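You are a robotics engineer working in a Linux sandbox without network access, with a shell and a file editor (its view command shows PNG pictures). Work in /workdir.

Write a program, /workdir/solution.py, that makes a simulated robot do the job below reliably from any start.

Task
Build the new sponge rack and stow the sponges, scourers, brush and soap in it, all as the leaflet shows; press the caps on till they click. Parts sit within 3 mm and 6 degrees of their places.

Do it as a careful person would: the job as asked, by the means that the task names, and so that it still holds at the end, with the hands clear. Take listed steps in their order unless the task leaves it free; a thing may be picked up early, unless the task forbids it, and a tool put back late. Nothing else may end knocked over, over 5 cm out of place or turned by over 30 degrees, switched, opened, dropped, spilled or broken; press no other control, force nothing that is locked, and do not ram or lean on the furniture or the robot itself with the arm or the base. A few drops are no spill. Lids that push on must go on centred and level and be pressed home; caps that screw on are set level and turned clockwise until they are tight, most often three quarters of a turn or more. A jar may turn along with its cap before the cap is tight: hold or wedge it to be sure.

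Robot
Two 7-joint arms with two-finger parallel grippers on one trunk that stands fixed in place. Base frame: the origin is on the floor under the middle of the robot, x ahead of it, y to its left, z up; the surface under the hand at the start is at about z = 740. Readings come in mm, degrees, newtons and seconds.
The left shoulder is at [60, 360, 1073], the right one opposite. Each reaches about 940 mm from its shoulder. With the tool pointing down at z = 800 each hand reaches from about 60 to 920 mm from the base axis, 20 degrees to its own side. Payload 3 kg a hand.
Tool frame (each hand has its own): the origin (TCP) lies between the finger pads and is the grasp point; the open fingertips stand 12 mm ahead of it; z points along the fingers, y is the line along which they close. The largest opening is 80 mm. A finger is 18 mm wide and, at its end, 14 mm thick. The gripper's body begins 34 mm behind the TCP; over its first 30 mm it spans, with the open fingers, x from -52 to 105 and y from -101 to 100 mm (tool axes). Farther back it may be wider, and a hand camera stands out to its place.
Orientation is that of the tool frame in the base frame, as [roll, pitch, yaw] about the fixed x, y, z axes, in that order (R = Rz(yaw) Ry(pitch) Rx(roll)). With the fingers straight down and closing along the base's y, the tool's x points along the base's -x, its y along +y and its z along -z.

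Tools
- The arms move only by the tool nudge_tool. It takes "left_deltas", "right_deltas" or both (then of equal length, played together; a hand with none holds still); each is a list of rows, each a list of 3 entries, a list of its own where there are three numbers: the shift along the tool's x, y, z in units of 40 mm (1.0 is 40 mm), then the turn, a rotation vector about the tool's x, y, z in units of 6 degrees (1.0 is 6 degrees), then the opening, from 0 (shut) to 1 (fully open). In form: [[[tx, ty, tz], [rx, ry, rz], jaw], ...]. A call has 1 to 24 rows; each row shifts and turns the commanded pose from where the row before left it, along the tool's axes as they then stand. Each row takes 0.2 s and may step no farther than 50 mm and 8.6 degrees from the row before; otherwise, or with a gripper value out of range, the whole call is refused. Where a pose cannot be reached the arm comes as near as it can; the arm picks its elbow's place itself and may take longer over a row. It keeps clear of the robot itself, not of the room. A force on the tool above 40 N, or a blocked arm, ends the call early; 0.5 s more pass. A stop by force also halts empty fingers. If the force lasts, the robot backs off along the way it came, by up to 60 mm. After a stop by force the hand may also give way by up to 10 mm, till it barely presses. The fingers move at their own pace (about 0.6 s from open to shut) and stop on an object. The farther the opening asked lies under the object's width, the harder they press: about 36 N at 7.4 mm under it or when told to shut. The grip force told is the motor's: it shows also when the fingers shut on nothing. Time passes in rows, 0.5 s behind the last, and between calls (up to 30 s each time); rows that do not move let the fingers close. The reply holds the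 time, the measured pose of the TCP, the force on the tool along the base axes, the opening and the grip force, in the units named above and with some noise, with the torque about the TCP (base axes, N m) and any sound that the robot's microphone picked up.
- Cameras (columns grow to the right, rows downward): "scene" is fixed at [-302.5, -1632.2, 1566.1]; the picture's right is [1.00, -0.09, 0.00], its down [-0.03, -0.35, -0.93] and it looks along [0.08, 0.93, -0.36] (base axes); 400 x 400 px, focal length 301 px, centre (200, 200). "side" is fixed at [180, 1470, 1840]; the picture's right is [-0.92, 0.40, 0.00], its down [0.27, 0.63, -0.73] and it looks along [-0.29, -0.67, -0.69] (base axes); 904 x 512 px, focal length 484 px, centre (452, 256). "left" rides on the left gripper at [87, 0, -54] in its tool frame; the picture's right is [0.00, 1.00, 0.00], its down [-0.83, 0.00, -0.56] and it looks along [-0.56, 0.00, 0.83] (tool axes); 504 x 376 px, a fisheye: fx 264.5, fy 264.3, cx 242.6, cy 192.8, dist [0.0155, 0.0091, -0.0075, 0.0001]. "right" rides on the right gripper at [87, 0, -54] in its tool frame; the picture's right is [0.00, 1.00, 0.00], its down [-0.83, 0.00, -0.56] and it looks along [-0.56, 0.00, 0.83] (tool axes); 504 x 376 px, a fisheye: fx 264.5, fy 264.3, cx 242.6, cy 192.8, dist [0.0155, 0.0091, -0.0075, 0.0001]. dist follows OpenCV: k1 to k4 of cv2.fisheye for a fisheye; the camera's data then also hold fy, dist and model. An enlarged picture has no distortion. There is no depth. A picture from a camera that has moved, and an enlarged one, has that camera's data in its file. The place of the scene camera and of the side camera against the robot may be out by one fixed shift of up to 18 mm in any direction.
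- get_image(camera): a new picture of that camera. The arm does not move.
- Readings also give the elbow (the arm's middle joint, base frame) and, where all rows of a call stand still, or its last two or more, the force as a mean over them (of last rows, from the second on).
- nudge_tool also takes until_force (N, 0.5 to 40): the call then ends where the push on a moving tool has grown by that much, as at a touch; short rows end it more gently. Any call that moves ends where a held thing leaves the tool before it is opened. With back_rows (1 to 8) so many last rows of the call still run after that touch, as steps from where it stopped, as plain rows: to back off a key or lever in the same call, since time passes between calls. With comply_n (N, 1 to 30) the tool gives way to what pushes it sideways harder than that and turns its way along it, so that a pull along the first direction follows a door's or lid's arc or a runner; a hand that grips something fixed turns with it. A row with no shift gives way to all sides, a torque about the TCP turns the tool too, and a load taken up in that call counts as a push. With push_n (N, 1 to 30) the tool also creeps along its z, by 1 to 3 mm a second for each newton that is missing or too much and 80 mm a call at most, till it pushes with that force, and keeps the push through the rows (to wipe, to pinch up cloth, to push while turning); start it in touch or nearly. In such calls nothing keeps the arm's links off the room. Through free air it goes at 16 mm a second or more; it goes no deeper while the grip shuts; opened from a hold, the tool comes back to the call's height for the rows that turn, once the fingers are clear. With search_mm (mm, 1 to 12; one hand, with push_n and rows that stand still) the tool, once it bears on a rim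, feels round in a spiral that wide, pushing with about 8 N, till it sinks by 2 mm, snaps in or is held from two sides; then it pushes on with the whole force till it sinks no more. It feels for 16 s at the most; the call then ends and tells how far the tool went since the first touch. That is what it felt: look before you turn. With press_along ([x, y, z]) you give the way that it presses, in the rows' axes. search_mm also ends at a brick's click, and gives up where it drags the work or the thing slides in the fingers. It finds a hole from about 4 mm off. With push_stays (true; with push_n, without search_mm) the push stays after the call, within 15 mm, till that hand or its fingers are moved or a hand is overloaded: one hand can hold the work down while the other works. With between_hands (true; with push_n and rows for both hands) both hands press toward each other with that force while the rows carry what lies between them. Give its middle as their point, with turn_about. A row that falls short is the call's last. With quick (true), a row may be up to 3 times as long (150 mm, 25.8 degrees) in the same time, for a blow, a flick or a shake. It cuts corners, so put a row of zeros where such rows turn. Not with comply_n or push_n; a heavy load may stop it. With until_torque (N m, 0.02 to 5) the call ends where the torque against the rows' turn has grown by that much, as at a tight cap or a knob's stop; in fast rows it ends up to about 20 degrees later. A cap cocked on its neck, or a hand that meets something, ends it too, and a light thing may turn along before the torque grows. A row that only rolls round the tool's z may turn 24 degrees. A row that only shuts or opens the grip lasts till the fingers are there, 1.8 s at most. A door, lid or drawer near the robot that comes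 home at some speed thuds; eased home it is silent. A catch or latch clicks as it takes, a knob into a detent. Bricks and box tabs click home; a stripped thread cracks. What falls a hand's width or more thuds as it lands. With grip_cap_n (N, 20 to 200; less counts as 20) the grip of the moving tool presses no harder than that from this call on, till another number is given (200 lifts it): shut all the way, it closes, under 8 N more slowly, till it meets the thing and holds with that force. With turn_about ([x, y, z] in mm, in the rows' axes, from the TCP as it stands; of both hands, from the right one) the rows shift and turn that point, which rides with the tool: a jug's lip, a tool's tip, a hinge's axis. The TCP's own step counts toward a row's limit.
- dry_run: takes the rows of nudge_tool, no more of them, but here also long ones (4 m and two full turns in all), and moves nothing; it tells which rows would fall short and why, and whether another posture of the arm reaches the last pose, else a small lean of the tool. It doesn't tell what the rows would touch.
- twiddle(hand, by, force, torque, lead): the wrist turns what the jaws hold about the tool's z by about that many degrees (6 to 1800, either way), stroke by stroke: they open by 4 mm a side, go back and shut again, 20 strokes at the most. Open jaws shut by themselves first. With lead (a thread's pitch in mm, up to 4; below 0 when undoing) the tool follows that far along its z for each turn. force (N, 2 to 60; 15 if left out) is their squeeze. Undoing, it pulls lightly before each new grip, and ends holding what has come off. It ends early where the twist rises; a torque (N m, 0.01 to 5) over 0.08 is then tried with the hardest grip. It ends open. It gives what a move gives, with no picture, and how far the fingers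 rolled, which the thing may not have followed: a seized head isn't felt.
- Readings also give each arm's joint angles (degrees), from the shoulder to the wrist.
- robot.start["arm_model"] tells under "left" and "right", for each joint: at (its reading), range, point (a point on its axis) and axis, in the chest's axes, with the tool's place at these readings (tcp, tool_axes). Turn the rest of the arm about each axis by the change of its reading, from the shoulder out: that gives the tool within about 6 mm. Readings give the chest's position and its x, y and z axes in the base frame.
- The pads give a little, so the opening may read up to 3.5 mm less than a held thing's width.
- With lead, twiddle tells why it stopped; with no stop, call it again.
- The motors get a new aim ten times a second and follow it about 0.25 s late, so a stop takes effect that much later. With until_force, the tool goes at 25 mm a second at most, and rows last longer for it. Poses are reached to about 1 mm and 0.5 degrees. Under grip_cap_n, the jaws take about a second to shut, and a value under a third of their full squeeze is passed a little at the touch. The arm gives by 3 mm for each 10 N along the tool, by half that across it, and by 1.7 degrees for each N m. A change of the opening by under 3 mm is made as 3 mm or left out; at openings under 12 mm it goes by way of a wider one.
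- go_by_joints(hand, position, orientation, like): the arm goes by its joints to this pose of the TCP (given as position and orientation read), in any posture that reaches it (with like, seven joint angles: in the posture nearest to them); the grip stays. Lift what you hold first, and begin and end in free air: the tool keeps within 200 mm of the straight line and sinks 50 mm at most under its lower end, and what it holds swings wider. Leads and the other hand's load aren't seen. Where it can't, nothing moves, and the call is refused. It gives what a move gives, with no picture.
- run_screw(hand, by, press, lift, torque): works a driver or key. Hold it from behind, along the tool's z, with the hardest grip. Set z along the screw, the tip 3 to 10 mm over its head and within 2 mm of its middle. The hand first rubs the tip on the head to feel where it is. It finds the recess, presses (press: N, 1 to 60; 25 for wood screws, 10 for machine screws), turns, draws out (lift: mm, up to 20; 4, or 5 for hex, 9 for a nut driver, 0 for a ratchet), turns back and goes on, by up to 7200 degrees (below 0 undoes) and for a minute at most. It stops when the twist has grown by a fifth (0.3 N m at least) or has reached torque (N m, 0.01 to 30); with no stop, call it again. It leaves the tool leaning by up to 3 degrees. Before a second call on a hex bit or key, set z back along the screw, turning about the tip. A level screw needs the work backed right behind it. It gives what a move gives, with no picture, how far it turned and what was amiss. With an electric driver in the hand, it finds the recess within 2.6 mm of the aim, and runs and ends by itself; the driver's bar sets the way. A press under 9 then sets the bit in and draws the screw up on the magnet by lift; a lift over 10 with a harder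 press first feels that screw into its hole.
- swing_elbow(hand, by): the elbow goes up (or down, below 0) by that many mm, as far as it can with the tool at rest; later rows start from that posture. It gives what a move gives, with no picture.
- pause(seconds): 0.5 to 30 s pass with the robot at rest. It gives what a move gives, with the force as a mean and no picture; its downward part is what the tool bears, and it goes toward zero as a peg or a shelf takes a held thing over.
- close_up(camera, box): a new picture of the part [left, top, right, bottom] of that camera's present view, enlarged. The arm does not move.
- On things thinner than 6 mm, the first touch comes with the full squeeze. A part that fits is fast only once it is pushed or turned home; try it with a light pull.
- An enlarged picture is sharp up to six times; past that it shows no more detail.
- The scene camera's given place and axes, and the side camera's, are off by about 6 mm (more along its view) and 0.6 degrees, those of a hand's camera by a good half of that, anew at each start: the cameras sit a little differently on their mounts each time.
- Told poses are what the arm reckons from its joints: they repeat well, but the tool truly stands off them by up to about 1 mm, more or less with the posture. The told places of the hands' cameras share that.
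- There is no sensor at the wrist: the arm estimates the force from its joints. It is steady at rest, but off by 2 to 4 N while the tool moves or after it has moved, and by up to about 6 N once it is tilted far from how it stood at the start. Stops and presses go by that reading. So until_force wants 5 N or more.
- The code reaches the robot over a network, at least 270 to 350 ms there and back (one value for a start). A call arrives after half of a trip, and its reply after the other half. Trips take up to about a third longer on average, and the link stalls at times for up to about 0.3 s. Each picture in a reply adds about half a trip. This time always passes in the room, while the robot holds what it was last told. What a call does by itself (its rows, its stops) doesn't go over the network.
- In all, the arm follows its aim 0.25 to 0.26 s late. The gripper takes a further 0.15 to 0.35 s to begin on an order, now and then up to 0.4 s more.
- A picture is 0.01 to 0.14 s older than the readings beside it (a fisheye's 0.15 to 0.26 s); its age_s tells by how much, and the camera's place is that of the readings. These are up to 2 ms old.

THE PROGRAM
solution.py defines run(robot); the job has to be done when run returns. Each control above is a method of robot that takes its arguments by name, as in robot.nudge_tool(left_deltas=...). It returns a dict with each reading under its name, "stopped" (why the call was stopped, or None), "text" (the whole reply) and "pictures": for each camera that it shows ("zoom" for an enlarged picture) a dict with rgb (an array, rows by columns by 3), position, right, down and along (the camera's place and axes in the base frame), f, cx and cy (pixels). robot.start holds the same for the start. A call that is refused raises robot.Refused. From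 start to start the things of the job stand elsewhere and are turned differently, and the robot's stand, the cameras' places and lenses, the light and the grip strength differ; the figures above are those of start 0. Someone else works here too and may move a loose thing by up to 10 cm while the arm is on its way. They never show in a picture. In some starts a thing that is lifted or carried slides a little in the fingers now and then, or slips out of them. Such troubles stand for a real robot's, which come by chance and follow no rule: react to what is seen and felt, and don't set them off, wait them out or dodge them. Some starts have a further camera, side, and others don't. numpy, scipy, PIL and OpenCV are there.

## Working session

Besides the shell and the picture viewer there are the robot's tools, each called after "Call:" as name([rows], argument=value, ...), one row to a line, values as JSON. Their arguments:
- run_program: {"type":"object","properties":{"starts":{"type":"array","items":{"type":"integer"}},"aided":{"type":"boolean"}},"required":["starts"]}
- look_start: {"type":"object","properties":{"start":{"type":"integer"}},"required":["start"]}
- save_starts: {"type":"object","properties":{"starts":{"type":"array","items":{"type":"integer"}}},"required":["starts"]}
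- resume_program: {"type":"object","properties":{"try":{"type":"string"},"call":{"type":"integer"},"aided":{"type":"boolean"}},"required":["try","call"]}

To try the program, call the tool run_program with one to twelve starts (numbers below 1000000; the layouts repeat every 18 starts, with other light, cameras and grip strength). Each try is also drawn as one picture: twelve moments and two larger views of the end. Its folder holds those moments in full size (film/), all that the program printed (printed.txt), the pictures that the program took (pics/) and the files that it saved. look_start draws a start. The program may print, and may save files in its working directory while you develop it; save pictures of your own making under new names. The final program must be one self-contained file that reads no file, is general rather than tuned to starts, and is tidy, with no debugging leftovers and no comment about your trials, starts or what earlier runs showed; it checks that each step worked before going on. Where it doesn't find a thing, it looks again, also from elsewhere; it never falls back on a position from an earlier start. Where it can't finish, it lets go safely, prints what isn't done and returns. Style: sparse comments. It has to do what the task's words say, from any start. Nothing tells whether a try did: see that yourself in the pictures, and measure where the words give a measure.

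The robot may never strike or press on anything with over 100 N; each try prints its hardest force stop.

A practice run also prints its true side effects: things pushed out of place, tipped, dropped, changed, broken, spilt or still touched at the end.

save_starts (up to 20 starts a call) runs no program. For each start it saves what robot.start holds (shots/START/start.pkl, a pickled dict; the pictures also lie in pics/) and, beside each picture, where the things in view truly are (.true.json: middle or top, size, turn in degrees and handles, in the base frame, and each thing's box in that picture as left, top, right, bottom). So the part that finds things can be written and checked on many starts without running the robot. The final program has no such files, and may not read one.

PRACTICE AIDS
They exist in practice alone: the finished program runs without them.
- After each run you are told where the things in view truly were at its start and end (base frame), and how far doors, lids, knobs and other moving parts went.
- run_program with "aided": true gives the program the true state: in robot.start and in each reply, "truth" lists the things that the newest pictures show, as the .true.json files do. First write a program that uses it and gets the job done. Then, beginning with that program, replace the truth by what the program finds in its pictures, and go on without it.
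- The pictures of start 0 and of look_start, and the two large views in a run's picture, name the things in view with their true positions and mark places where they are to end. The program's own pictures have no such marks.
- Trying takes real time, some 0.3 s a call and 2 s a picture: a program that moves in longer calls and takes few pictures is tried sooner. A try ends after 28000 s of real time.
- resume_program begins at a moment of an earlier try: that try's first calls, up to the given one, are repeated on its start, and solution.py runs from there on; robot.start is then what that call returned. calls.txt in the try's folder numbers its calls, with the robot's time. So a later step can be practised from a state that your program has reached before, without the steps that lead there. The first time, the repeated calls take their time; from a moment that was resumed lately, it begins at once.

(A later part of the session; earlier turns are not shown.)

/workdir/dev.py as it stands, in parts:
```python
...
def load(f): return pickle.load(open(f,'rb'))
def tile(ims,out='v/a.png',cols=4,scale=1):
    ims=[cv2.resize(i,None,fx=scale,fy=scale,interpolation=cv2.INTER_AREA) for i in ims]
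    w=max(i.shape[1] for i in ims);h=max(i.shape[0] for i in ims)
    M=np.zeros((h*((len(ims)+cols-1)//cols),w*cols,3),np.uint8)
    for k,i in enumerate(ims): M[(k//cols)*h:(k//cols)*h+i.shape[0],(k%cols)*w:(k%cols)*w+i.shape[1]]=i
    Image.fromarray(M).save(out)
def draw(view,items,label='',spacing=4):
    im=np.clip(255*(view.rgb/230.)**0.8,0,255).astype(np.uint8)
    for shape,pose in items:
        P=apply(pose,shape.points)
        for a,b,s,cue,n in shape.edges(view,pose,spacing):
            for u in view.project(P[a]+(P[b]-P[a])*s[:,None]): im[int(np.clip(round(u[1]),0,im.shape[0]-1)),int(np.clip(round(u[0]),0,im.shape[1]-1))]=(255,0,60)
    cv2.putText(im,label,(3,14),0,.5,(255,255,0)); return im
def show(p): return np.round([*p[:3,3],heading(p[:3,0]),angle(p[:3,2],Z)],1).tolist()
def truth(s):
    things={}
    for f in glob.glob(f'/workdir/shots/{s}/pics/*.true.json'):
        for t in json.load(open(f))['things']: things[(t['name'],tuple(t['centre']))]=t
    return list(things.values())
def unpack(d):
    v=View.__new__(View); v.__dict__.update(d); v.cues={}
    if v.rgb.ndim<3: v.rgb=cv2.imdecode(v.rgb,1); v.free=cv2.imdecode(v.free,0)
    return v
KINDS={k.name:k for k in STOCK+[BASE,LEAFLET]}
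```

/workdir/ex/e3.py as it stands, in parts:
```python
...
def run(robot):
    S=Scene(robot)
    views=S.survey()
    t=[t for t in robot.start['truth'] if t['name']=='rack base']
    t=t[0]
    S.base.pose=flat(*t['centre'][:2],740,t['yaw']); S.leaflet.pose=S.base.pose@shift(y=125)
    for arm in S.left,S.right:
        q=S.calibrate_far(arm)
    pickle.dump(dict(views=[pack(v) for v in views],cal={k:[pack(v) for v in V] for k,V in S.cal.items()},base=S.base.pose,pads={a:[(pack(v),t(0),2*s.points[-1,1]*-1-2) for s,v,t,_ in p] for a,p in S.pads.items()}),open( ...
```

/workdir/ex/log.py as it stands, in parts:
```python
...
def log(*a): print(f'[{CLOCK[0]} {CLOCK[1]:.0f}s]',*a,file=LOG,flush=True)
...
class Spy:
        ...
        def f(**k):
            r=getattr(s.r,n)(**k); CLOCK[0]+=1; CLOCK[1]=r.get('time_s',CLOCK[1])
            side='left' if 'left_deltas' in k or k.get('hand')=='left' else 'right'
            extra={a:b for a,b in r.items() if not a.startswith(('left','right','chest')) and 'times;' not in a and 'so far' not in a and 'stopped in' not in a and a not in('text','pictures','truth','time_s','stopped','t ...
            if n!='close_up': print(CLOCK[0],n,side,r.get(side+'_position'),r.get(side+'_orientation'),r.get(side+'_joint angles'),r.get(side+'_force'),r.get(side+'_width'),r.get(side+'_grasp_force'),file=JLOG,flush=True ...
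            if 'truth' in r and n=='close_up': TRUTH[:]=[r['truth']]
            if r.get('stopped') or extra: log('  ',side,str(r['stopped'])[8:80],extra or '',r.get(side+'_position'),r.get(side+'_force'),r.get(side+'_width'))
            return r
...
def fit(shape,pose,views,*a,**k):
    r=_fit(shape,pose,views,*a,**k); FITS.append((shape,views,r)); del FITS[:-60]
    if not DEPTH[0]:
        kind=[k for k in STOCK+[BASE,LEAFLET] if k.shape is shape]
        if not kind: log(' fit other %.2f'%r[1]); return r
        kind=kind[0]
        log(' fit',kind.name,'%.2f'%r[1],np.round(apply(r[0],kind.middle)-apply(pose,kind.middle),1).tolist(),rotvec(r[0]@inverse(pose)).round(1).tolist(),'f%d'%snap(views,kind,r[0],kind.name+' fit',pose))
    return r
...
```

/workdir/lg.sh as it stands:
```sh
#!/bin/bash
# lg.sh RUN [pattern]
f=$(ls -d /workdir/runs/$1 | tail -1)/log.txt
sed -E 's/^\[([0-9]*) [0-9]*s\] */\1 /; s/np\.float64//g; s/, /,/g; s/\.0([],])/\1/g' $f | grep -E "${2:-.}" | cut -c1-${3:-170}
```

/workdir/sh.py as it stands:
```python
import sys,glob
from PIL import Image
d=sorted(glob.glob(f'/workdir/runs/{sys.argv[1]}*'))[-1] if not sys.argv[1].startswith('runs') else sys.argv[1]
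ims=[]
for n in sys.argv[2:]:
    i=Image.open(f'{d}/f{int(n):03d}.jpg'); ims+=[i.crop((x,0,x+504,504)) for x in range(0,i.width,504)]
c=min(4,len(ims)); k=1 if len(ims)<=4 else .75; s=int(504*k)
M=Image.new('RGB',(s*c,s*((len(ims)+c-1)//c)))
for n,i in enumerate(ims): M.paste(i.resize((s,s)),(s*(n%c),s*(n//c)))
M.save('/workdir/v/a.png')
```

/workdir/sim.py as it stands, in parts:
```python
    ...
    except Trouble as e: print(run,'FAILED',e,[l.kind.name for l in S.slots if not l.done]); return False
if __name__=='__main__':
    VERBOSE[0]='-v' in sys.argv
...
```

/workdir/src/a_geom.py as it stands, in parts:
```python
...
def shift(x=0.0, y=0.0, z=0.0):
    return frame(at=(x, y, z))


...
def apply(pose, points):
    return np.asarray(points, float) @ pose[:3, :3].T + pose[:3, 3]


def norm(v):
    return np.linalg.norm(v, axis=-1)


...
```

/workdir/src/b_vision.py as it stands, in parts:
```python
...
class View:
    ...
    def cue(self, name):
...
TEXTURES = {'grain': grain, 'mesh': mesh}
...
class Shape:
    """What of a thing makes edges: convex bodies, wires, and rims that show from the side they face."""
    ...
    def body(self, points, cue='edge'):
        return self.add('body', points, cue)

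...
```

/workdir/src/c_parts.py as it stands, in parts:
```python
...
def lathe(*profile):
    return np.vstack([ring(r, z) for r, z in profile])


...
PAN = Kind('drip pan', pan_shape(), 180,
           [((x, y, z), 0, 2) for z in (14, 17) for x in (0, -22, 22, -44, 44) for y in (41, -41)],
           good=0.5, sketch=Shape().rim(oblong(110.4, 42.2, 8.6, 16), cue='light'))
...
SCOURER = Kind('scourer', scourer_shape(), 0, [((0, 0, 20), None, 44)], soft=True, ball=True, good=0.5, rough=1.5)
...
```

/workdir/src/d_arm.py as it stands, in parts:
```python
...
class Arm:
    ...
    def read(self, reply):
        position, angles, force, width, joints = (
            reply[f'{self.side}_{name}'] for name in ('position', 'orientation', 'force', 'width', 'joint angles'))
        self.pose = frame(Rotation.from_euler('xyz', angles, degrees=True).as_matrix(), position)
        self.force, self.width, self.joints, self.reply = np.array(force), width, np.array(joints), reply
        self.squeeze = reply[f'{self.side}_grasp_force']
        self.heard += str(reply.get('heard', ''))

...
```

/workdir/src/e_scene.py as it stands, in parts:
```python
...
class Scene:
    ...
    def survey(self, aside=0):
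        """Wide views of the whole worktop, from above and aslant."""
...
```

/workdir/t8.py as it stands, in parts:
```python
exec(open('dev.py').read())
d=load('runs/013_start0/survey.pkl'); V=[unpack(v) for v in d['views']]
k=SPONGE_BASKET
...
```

View /workdir/v/a.png

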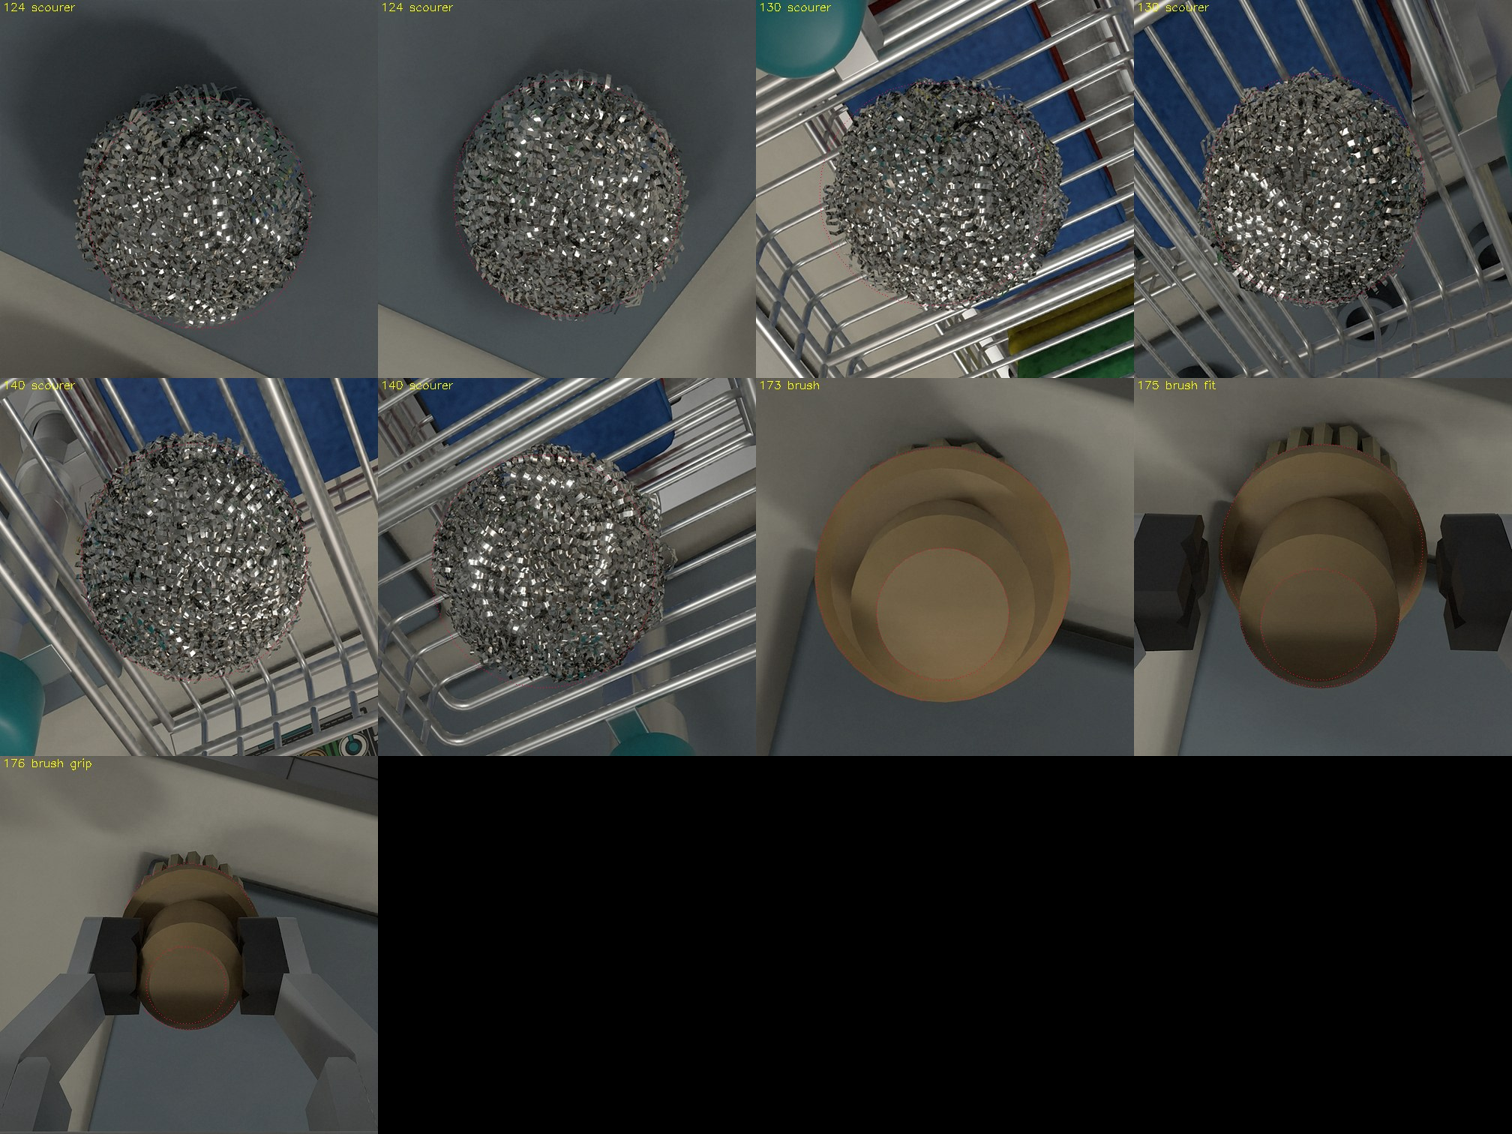

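```bash
cd /workdir && cat > err.py <<'E'
exec(open('dev.py').read())
import re
NAMES={'base':'rack base','soap':'soap dispenser','brush':'pot brush','scourer':'wire scourer'}
def tname(n): return NAMES.get(n,n.replace(' sponge',' dish sponge') if n.endswith('sponge') else n)
if __name__=='__main__':
  for pat in sys.argv[1:]:
    for r in sorted(glob.glob('runs/'+pat),key=lambda r:(r[5:8],int(r.split('start')[1]))):
        if not os.path.exists(r+'/survey.pkl'): continue
        d=load(r+'/survey.pkl'); s=int(r.split('start')[1])%18; T=truth(s); out=[]
        for n,p in d.get('things',[]):
            c=apply(p,KINDS[n].middle); m=[t for t in T if t['name']==tname(n)]
            if m:
                e=min((c-t['centre'] for t in m),key=norm); out.append(n.split()[0][:3]+n.split()[-1][0]+'%+.0f%+.0f%+.0f'%tuple(e) if norm(e)<9 else n.upper()+str(e.round()))
        print(r[5:],' '.join(out).replace('+0',' 0').replace('-0',' 0'))
E
python err.py '016*' '017*'; for s in 2 3; do ./lg.sh 017_start$s ' cal ' ; done; ls shots; ls runs/017_start2/pics | head -5
cat > t11.py <<'E'
exec(open('dev.py').read())
ims=[]
for n in 124,130,140,162:
    name,pose,guess,vs=load(f'runs/017_start2/f{n:03d}.pkl')
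    for v in map(unpack,vs):
        ims+=[np.dstack([np.uint8(np.clip(v.cue('grain')*400,0,255))]*3)]; print(v.detail)
tile(ims,scale=.6)
E
python t11.py
```

```text
016_start0 basb 0+1-1 spob 0 0 0 brub-1+1+1 yels 0+1 0 gres 0+1-1 reds+1 0 0 blus 0 0-1 brub-2-1-1 soas 0 0-1 scos+2-1-1 scos-2 0-4 drip 0 0-1 talp 0 0-2 talp 0 0-1 shop 0+1-1 shop 0+1-1
016_start1 basb 0+1-1 spob 0 0 0 brub 0-1 0 yels 0+1-1 gres 0 0 0 reds 0 0-1 blus 0 0-1 brub-2+1-2 soas 0+1 0 scos-1+3-1 scos-1+2+1 drip-1 0-1 talp-1+1-1 talp-1 0-2 shop 0 0-2 shop 0 0-2
017_start0 
017_start2 basb 0 0-1 spob 0+1 0 brub 0 0 0 yels 0+1 0 gres-1 0 0 reds-1+1-1 blus 0 0-1 brub 0 0-2 soas 0 0-1 scos+2 0-2 scos 0-1-4 drip 0 0-1 talp 0+1-1 talp 0 0-1 shop 0 0-1 shop 0 0-1
017_start3 basb 0+1-1 spob+1+1+1 brub 0+1+1 yels 0+2 0 gres+1+1 0 reds 0 0-1 blus 0-1-1 brub+1 0+1 soas 0-1 0 scos+1-4-2 scos+1+2-1 drip+1+1 0 talp+1 0-1 talp 0 0-1 shop+1 0-1 shop+1 0-1
017_start4 
6 cal left [-1.6,-2.4,4.5,0,0,0.1] 0.79
12 cal right [1.5,1.4,-0.3,-0,0,0] 0.75
89 cal right [0,0,0,0.2,-0,-0.1,-0.2,-0.8,-0.9,0,0,-0.2] 0.60
101 cal left [0,0,0,-0,0.2,0.1,-0.4,-0.2,0.6,0,0,0.2] 0.55
7 cal left [-1.1,0.9,-2.1,-0,0,0] 0.80
13 cal right [-0.7,-3.5,-5.2,-0,-0,-0] 0.75
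92 cal right [0,0,0,0,-0.2,-0.1,0.4,-0.5,-1.2,0,0,-0.2] 0.45
103 cal left [0,0,0,0.1,0.2,-0,-0.8,-0.3,0.2,0,0,0.2] 0.53
0
1
10
11
12
13
14
15
16
17
2
3
4
5
6
7
8
9
000_left.json
000_left.png
000_right.json
000_right.png
000_scene.json
6.403260388944686
6.447634242980138
6.681607063755095
6.4027138215786605
6.45570361117966
6.447234364020017
6.723514338388734
6.413633389224775
```

View /workdir/v/a.png

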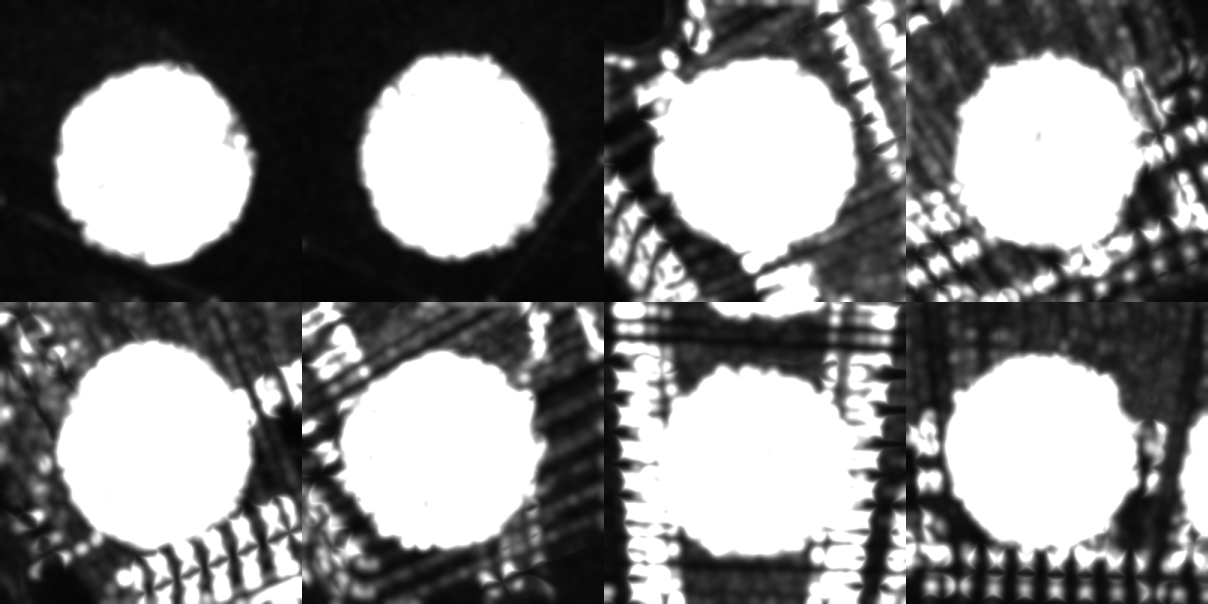

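```bash
cd /workdir && cat > t11.py <<'E'
exec(open('err.py').read().split("if __name__")[0])
data=[]
END={2:[(574,117,889),(571,54,889)],3:[(573,234,889),(571,176,889)]}
for r in sorted(glob.glob('runs/01[67]_start*')):
    s=int(r.split('start')[1]); T=[t for t in truth(s) if t['name']=='wire scourer']
    L=open(r+'/log.txt').read(); fs=re.findall(r'refine scourer.* f(\d+)',L)
    for n in fs:
        name,pose,guess,vs=load(f'{r}/f{int(n):03d}.pkl'); c=apply(pose,SCOURER.middle)
        t=min(T,key=lambda t:norm(c-t['centre']))
        if len(vs)==2 and norm(c-t['centre'])<9 and t['tilt']<5: data.append((pose,[unpack(v) for v in vs],np.array(t['centre'])))
    if r[5:8]=='017' and s in END:
        for e in END[s]:
            for n in fs[::-1]:
                name,pose,guess,vs=load(f'{r}/f{int(n):03d}.pkl')
                if norm(apply(pose,SCOURER.middle)-e)<9: data.append((pose,[unpack(v) for v in vs],np.array(e))); break
print(len(data))
g0=grain
def shape(R,H,flat=7):
    t=np.radians(np.arange(-90,91,15)); return Shape().body(lathe(*zip(flat+(R-flat)*np.cos(t),17+H*np.sin(t))),'grain')
for clip in 9,1,.7,.5:
  TEXTURES['grain']=lambda l,s:np.minimum(g0(l,s),clip)
  for _,vs,_ in data:
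    for v in vs: v.cues={}
  for R,H in ((22.4,17),(23.5,18),(24,19),(24.5,18.5)):
    E=[];Sh=[]
    for pose,vs,c in data:
        p,sh=fit(shape(R,H),pose,vs,shift(*c),[7,7,7,0,0,0],7,1.5); E.append(apply(p,(0,0,17))-c); Sh.append(sh)
    E=np.array(E); print(clip,R,H,E.mean(0).round(1),E.std(0).round(1),abs(E[:,:2]).max().round(1),np.round([min(Sh),np.mean(Sh)],2))
E
python t11.py
```

```text
16
9 22.4 17 [ 0.4  0.  -1.7] [1.5 2.1 1.8] 4.1 [0.75 0.8 ]
9 23.5 18 [ 0.7  0.  -2.1] [0.7 0.9 0.9] 1.9 [0.82 0.91]
9 24 19 [ 0.5  0.1 -3.2] [0.6 0.7 0.8] 2.1 [0.86 0.92]
9 24.5 18.5 [ 0.5  0.2 -3.6] [0.8 0.8 0.8] 2.2 [0.79 0.89]
1 22.4 17 [ 0.6 -0.2 -0.9] [1.6 1.7 1.2] 3.2 [0.7  0.79]
1 23.5 18 [ 0.7  0.  -2.1] [0.7 0.9 0.9] 1.9 [0.83 0.92]
1 24 19 [ 0.5  0.1 -3.2] [0.6 0.7 0.8] 2.0 [0.87 0.92]
1 24.5 18.5 [ 0.5  0.2 -3.6] [0.8 0.8 0.7] 2.1 [0.79 0.88]
0.7 22.4 17 [ 1.   0.1 -0.1] [1.6 1.4 1.4] 3.6 [0.52 0.67]
0.7 23.5 18 [ 0.8  0.  -1.8] [0.7 0.8 0.8] 1.9 [0.76 0.89]
0.7 24 19 [ 0.6  0.1 -2.9] [0.5 0.6 0.8] 1.7 [0.85 0.93]
0.7 24.5 18.5 [ 0.6  0.2 -3.5] [0.7 0.8 0.8] 2.1 [0.82 0.9 ]
0.5 22.4 17 [ 1.3 -0.1  0.9] [1.5 2.  0.8] 3.9 [0.42 0.56]
0.5 23.5 18 [ 1.   0.  -1.1] [0.9 1.  0.7] 2.5 [0.6  0.82]
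0.5 24 19 [ 0.7  0.1 -2.3] [0.6 0.7 0.8] 1.7 [0.73 0.9 ]
0.5 24.5 18.5 [ 0.6  0.1 -2.9] [0.6 0.7 0.9] 1.8 [0.79 0.92]
```

```bash
cd /workdir && grep -E "^(848|849|851|852) " runs/017_start2/joints.txt | sed -E 's/, /,/g' | cut -d' ' -f1,4,5,7-; grep -E "^ *851 " runs/017_start2/calls.txt | cut -c1-400; grep -E "^\[851" runs/017_start2/log.txt | cut -c1-300; grep -E "TRUE" runs/017_start[23]/log.txt | sed -E "s/.*start(.).log.txt:\[([0-9]+) [0-9]+s\] +TRUE/\1 \2/; s/'size.*'yaw/yaw/; s/, 'foot.*//; s/, /,/g" | python -c "
import sys,re,numpy as np
for l in sys.stdin:
    a,b=[np.array(eval(x)) for x in re.findall(r'\[[^\]]*\]',l)[:2]]
    if abs(a-b).max()>1.6 and 'scourer' not in l: print(l.strip())"
```

```text
848 [318.2,-261.7,835.3] [-174.7,-13.0,-167.3] [-0.3,-0.5,-0.7] 44.9 0.1
849 [318.1,-266.0,789.7] [-174.7,-13.1,-167.3] [0.0,0.0,0.9] 44.9 0.1
851 [318.8,-266.3,793.0] [-174.6,-13.0,-167.3] [0.5,0.3,2.2] 25.0 35.5
852 [318.5,-266.2,793.0] [-174.5,-13.0,-167.3] [0.0,0.9,2.8] 25.0 34.6
851 1783.3 s nudge_tool
[851 1783s]    right in row 1 (right hand): the force on the tool passed its limit at 58 N (t {'stops so far': '1, the hardest at 58 N'} [318.8, -266.3, 793.0] [0.5, 0.3, 2.2] 25.0
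2 270 short post in tool [-1.3,-0.4,4.8] est [-2.4,-0.2,6.9] {yaw': -90.0,'tilt': 1
2 574 short post in tool [-75.3,193.1,26.9] est [-1.1,-0.0,5.6] {yaw': -99.0,'tilt': 0
2 577 tall post in tool [-1.5,-0.7,104.1] est [-1.3,-0.0,5.4] {yaw': -90.0,'tilt': 0
2 615 pot brush in tool [-55.2,73.2,28.1] est [-2.0,-0.1,9.1] {yaw': 117.0,'tilt': 17
2 619 tall post in tool [-100.5,0.0,9.1] est [-0.6,-0.0,8.5] {yaw': -91.0,'tilt': 0
3 322 sponge basket in tool [-0.3,0.3,10.3] est [0.3,-0.0,8.7] {yaw': -8.0,'tilt': 0
3 561 brush basket in tool [0.0,0.4,12.7] est [1.3,-0.0,10.4] {yaw': 169.0,'tilt': 0
3 593 pot brush in tool [-53.5,-140.6,36.7] est [-0.3,0.0,5.7] {yaw': 37.0,'tilt': 22
3 595 tall post in tool [-0.7,-0.8,103.0] est [-0.5,-0.0,5.3] {yaw': -92.0,'tilt': 0
3 634 pot brush in tool [90.1,-107.0,37.8] est [-0.1,0.0,5.9] {yaw': 37.0,'tilt': 22
3 636 tall post in tool [-1.2,-2.8,104.9] est [-0.2,0.0,5.9] {yaw': -95.0,'tilt': 0
3 778 pot brush in tool [-3.3,-0.6,20.0] est [-5.0,0.3,21.5] {yaw': -72.0,'tilt': 1
3 810 soap dispenser in tool [18.2,1.0,32.6] est [18.4,0.7,34.3] {yaw': -91.0,'tilt': 1
```

```bash
cd /workdir && ./lg.sh 017_start3 'TRUE drip' 200; grep -E "^(22[4-9]|23[0-2]) " runs/017_start3/joints.txt | sed -E 's/, /,/g' | cut -d' ' -f1,4,5,7-;  ./lg.sh 017_start2 'drip' 150 | tail -12;  python sh.py 017_start3 27 28
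```

```text
223 TRUE drip pan in tool [18.2,40.4,14.4] est [18.5,40.8,13.9] {'size': [220,84,16],'yaw': -89,'tilt': 0,'foot_top_z': [794,811]}
226 TRUE drip pan in tool [17.6,40.8,14.5] est [18.7,40.7,14.4] {'size': [220,84,16],'yaw': 88,'tilt': 0,'foot_top_z': [781,797]}
224 [542.6,254.9,910.3] [179.9,-10.0,-137.9] [0.3,-1.6,0.0] 2.3 26.9
225 [614.5,282.3,800.2] [180.0,-10.0,-92.2] [1.3,-0.3,2.3] 2.3 26.8
227 [614.5,282.3,795.0] [179.9,-10.0,-92.1] [-0.6,0.4,1.7] 2.3 27.2
228 [614.5,282.5,771.7] [179.8,-10.0,-92.1] [1.7,-1.0,1.3] 2.3 27.1
229 [615.3,282.5,769.2] [179.9,-9.5,-92.2] [1.1,-1.7,-0.1] 2.3 27.1
230 [614.2,282.9,769.0] [179.9,-10.0,-92.1] [1.8,-1.1,0.8] 8.6 0.1
231 [614.5,282.7,788.3] [179.9,-10.0,-92.2] [1.5,0.0,-1.0] 8.6 0.2
232 [614.0,282.7,833.2] [179.8,-10.0,-92.2] [0.9,-0.6,1.6] 8.6 0.0
197 refine drip pan [382.4,150.6,749.1,90.1,0] 0.92 [0.1,0.3,-0] f18
197 plan drip pan left  slant 0->0 yaw -90->88 grip [0,41,17] open 22 goal [575.5,143.3,747,-92.4,0] 0.7s
200 refine drip pan [381.5,150.9,749.8,90.1,0] 0.91 [-0.9,0.3,0.7] f19
200 refine drip pan [382.2,150.8,749.5,90.1,0] 0.89 [0.7,-0.1,-0.3] f20
203 fit drip pan 0.80 [0,0.2,0.2] [0,0,0.3] f21
206 TRUE drip pan in tool [-1.6,40,8] est [-0.4,40.9,8.7] {'size': [220,84,16],'yaw': -90,'tilt': 0,'foot_top_z': [794,811]}
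206 grip drip pan [0.74] best 0.74 [-0.1,0.3,-0.4] [-0.2,0,0.4] f22
209 TRUE drip pan in tool [-1.2,41.1,8.5] est [-0.7,41,8.7] {'size': [220,84,16],'yaw': 87,'tilt': 0,'foot_top_z': [781,798]}
209 grip drip pan [0.66] best 0.66 [-0.2,0.3,-0.1] [0.1,0.2,-0.3] f23
216 == advance drip pan 1
220 refine drip pan [574.9,144.1,747.1,-92.9,2.8] 0.63 [-1.1,0.8,0.4] f24
220 SITS drip pan [-1,0.9,0.1] 2.9
```

View /workdir/v/a.png

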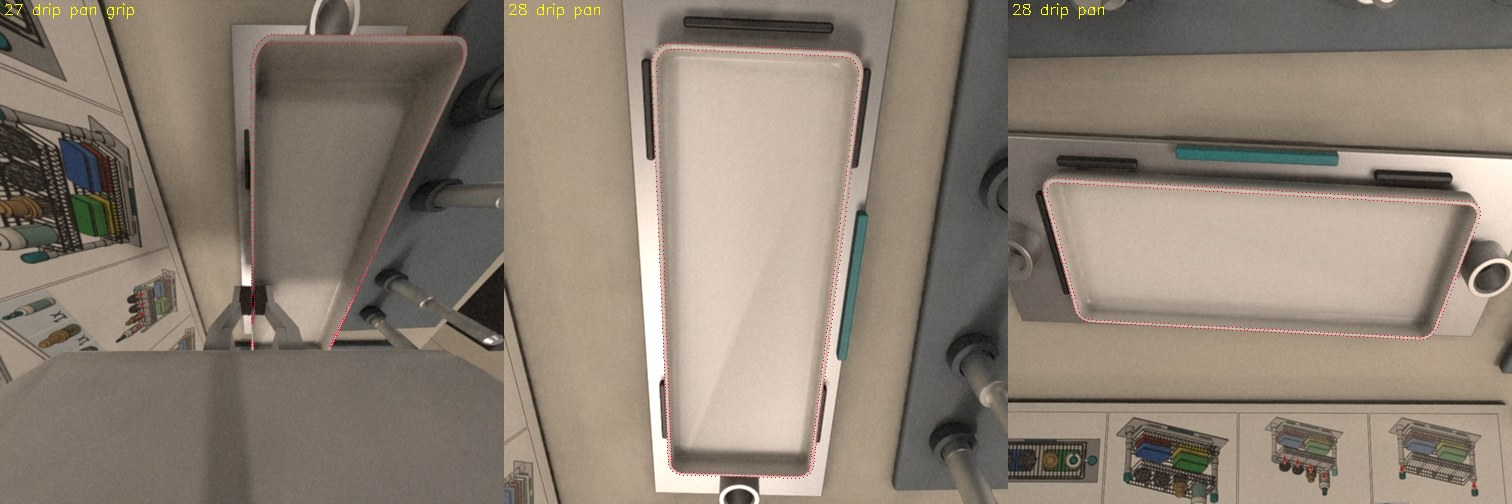

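```bash
cd /workdir && cat > t12.py <<'E'
exec(open('dev.py').read())
name,pose,guess,vs=load('runs/017_start2/f024.pkl'); vs=[unpack(v) for v in vs]
print(show(guess),show(pose))
c=shift(*apply(guess,PAN.middle))
for reach,sp in (7,[7,7,7,3.4,3.4,3.4]),(7,[7,7,2,0,0,3.4]),(3,[3,3,2,0,0,1.5]),(3,[3,3,3,1.5,1.5,1.5]):
    p,s=fit(PAN.shape,guess,vs,c,sp,reach,.5); print(show(p),s)
tile([draw(v,[(PAN.shape,q)]) for q in (pose,p) for v in vs],scale=.8)
E
python t12.py
```

```text
[575.7, 143.4, 746.7, -92.4, 0.2] [574.9, 144.1, 747.1, -92.9, 2.8]
[574.9, 144.1, 747.1, -92.9, 2.8] 0.633488040529908
[575.0, 144.1, 746.5, -92.5, 0.2] 0.6508383891881172
[575.6, 144.2, 746.5, -92.5, 0.2] 0.8161943587282732
[574.7, 144.0, 748.1, -92.9, 0.7] 0.6491396629050215
```

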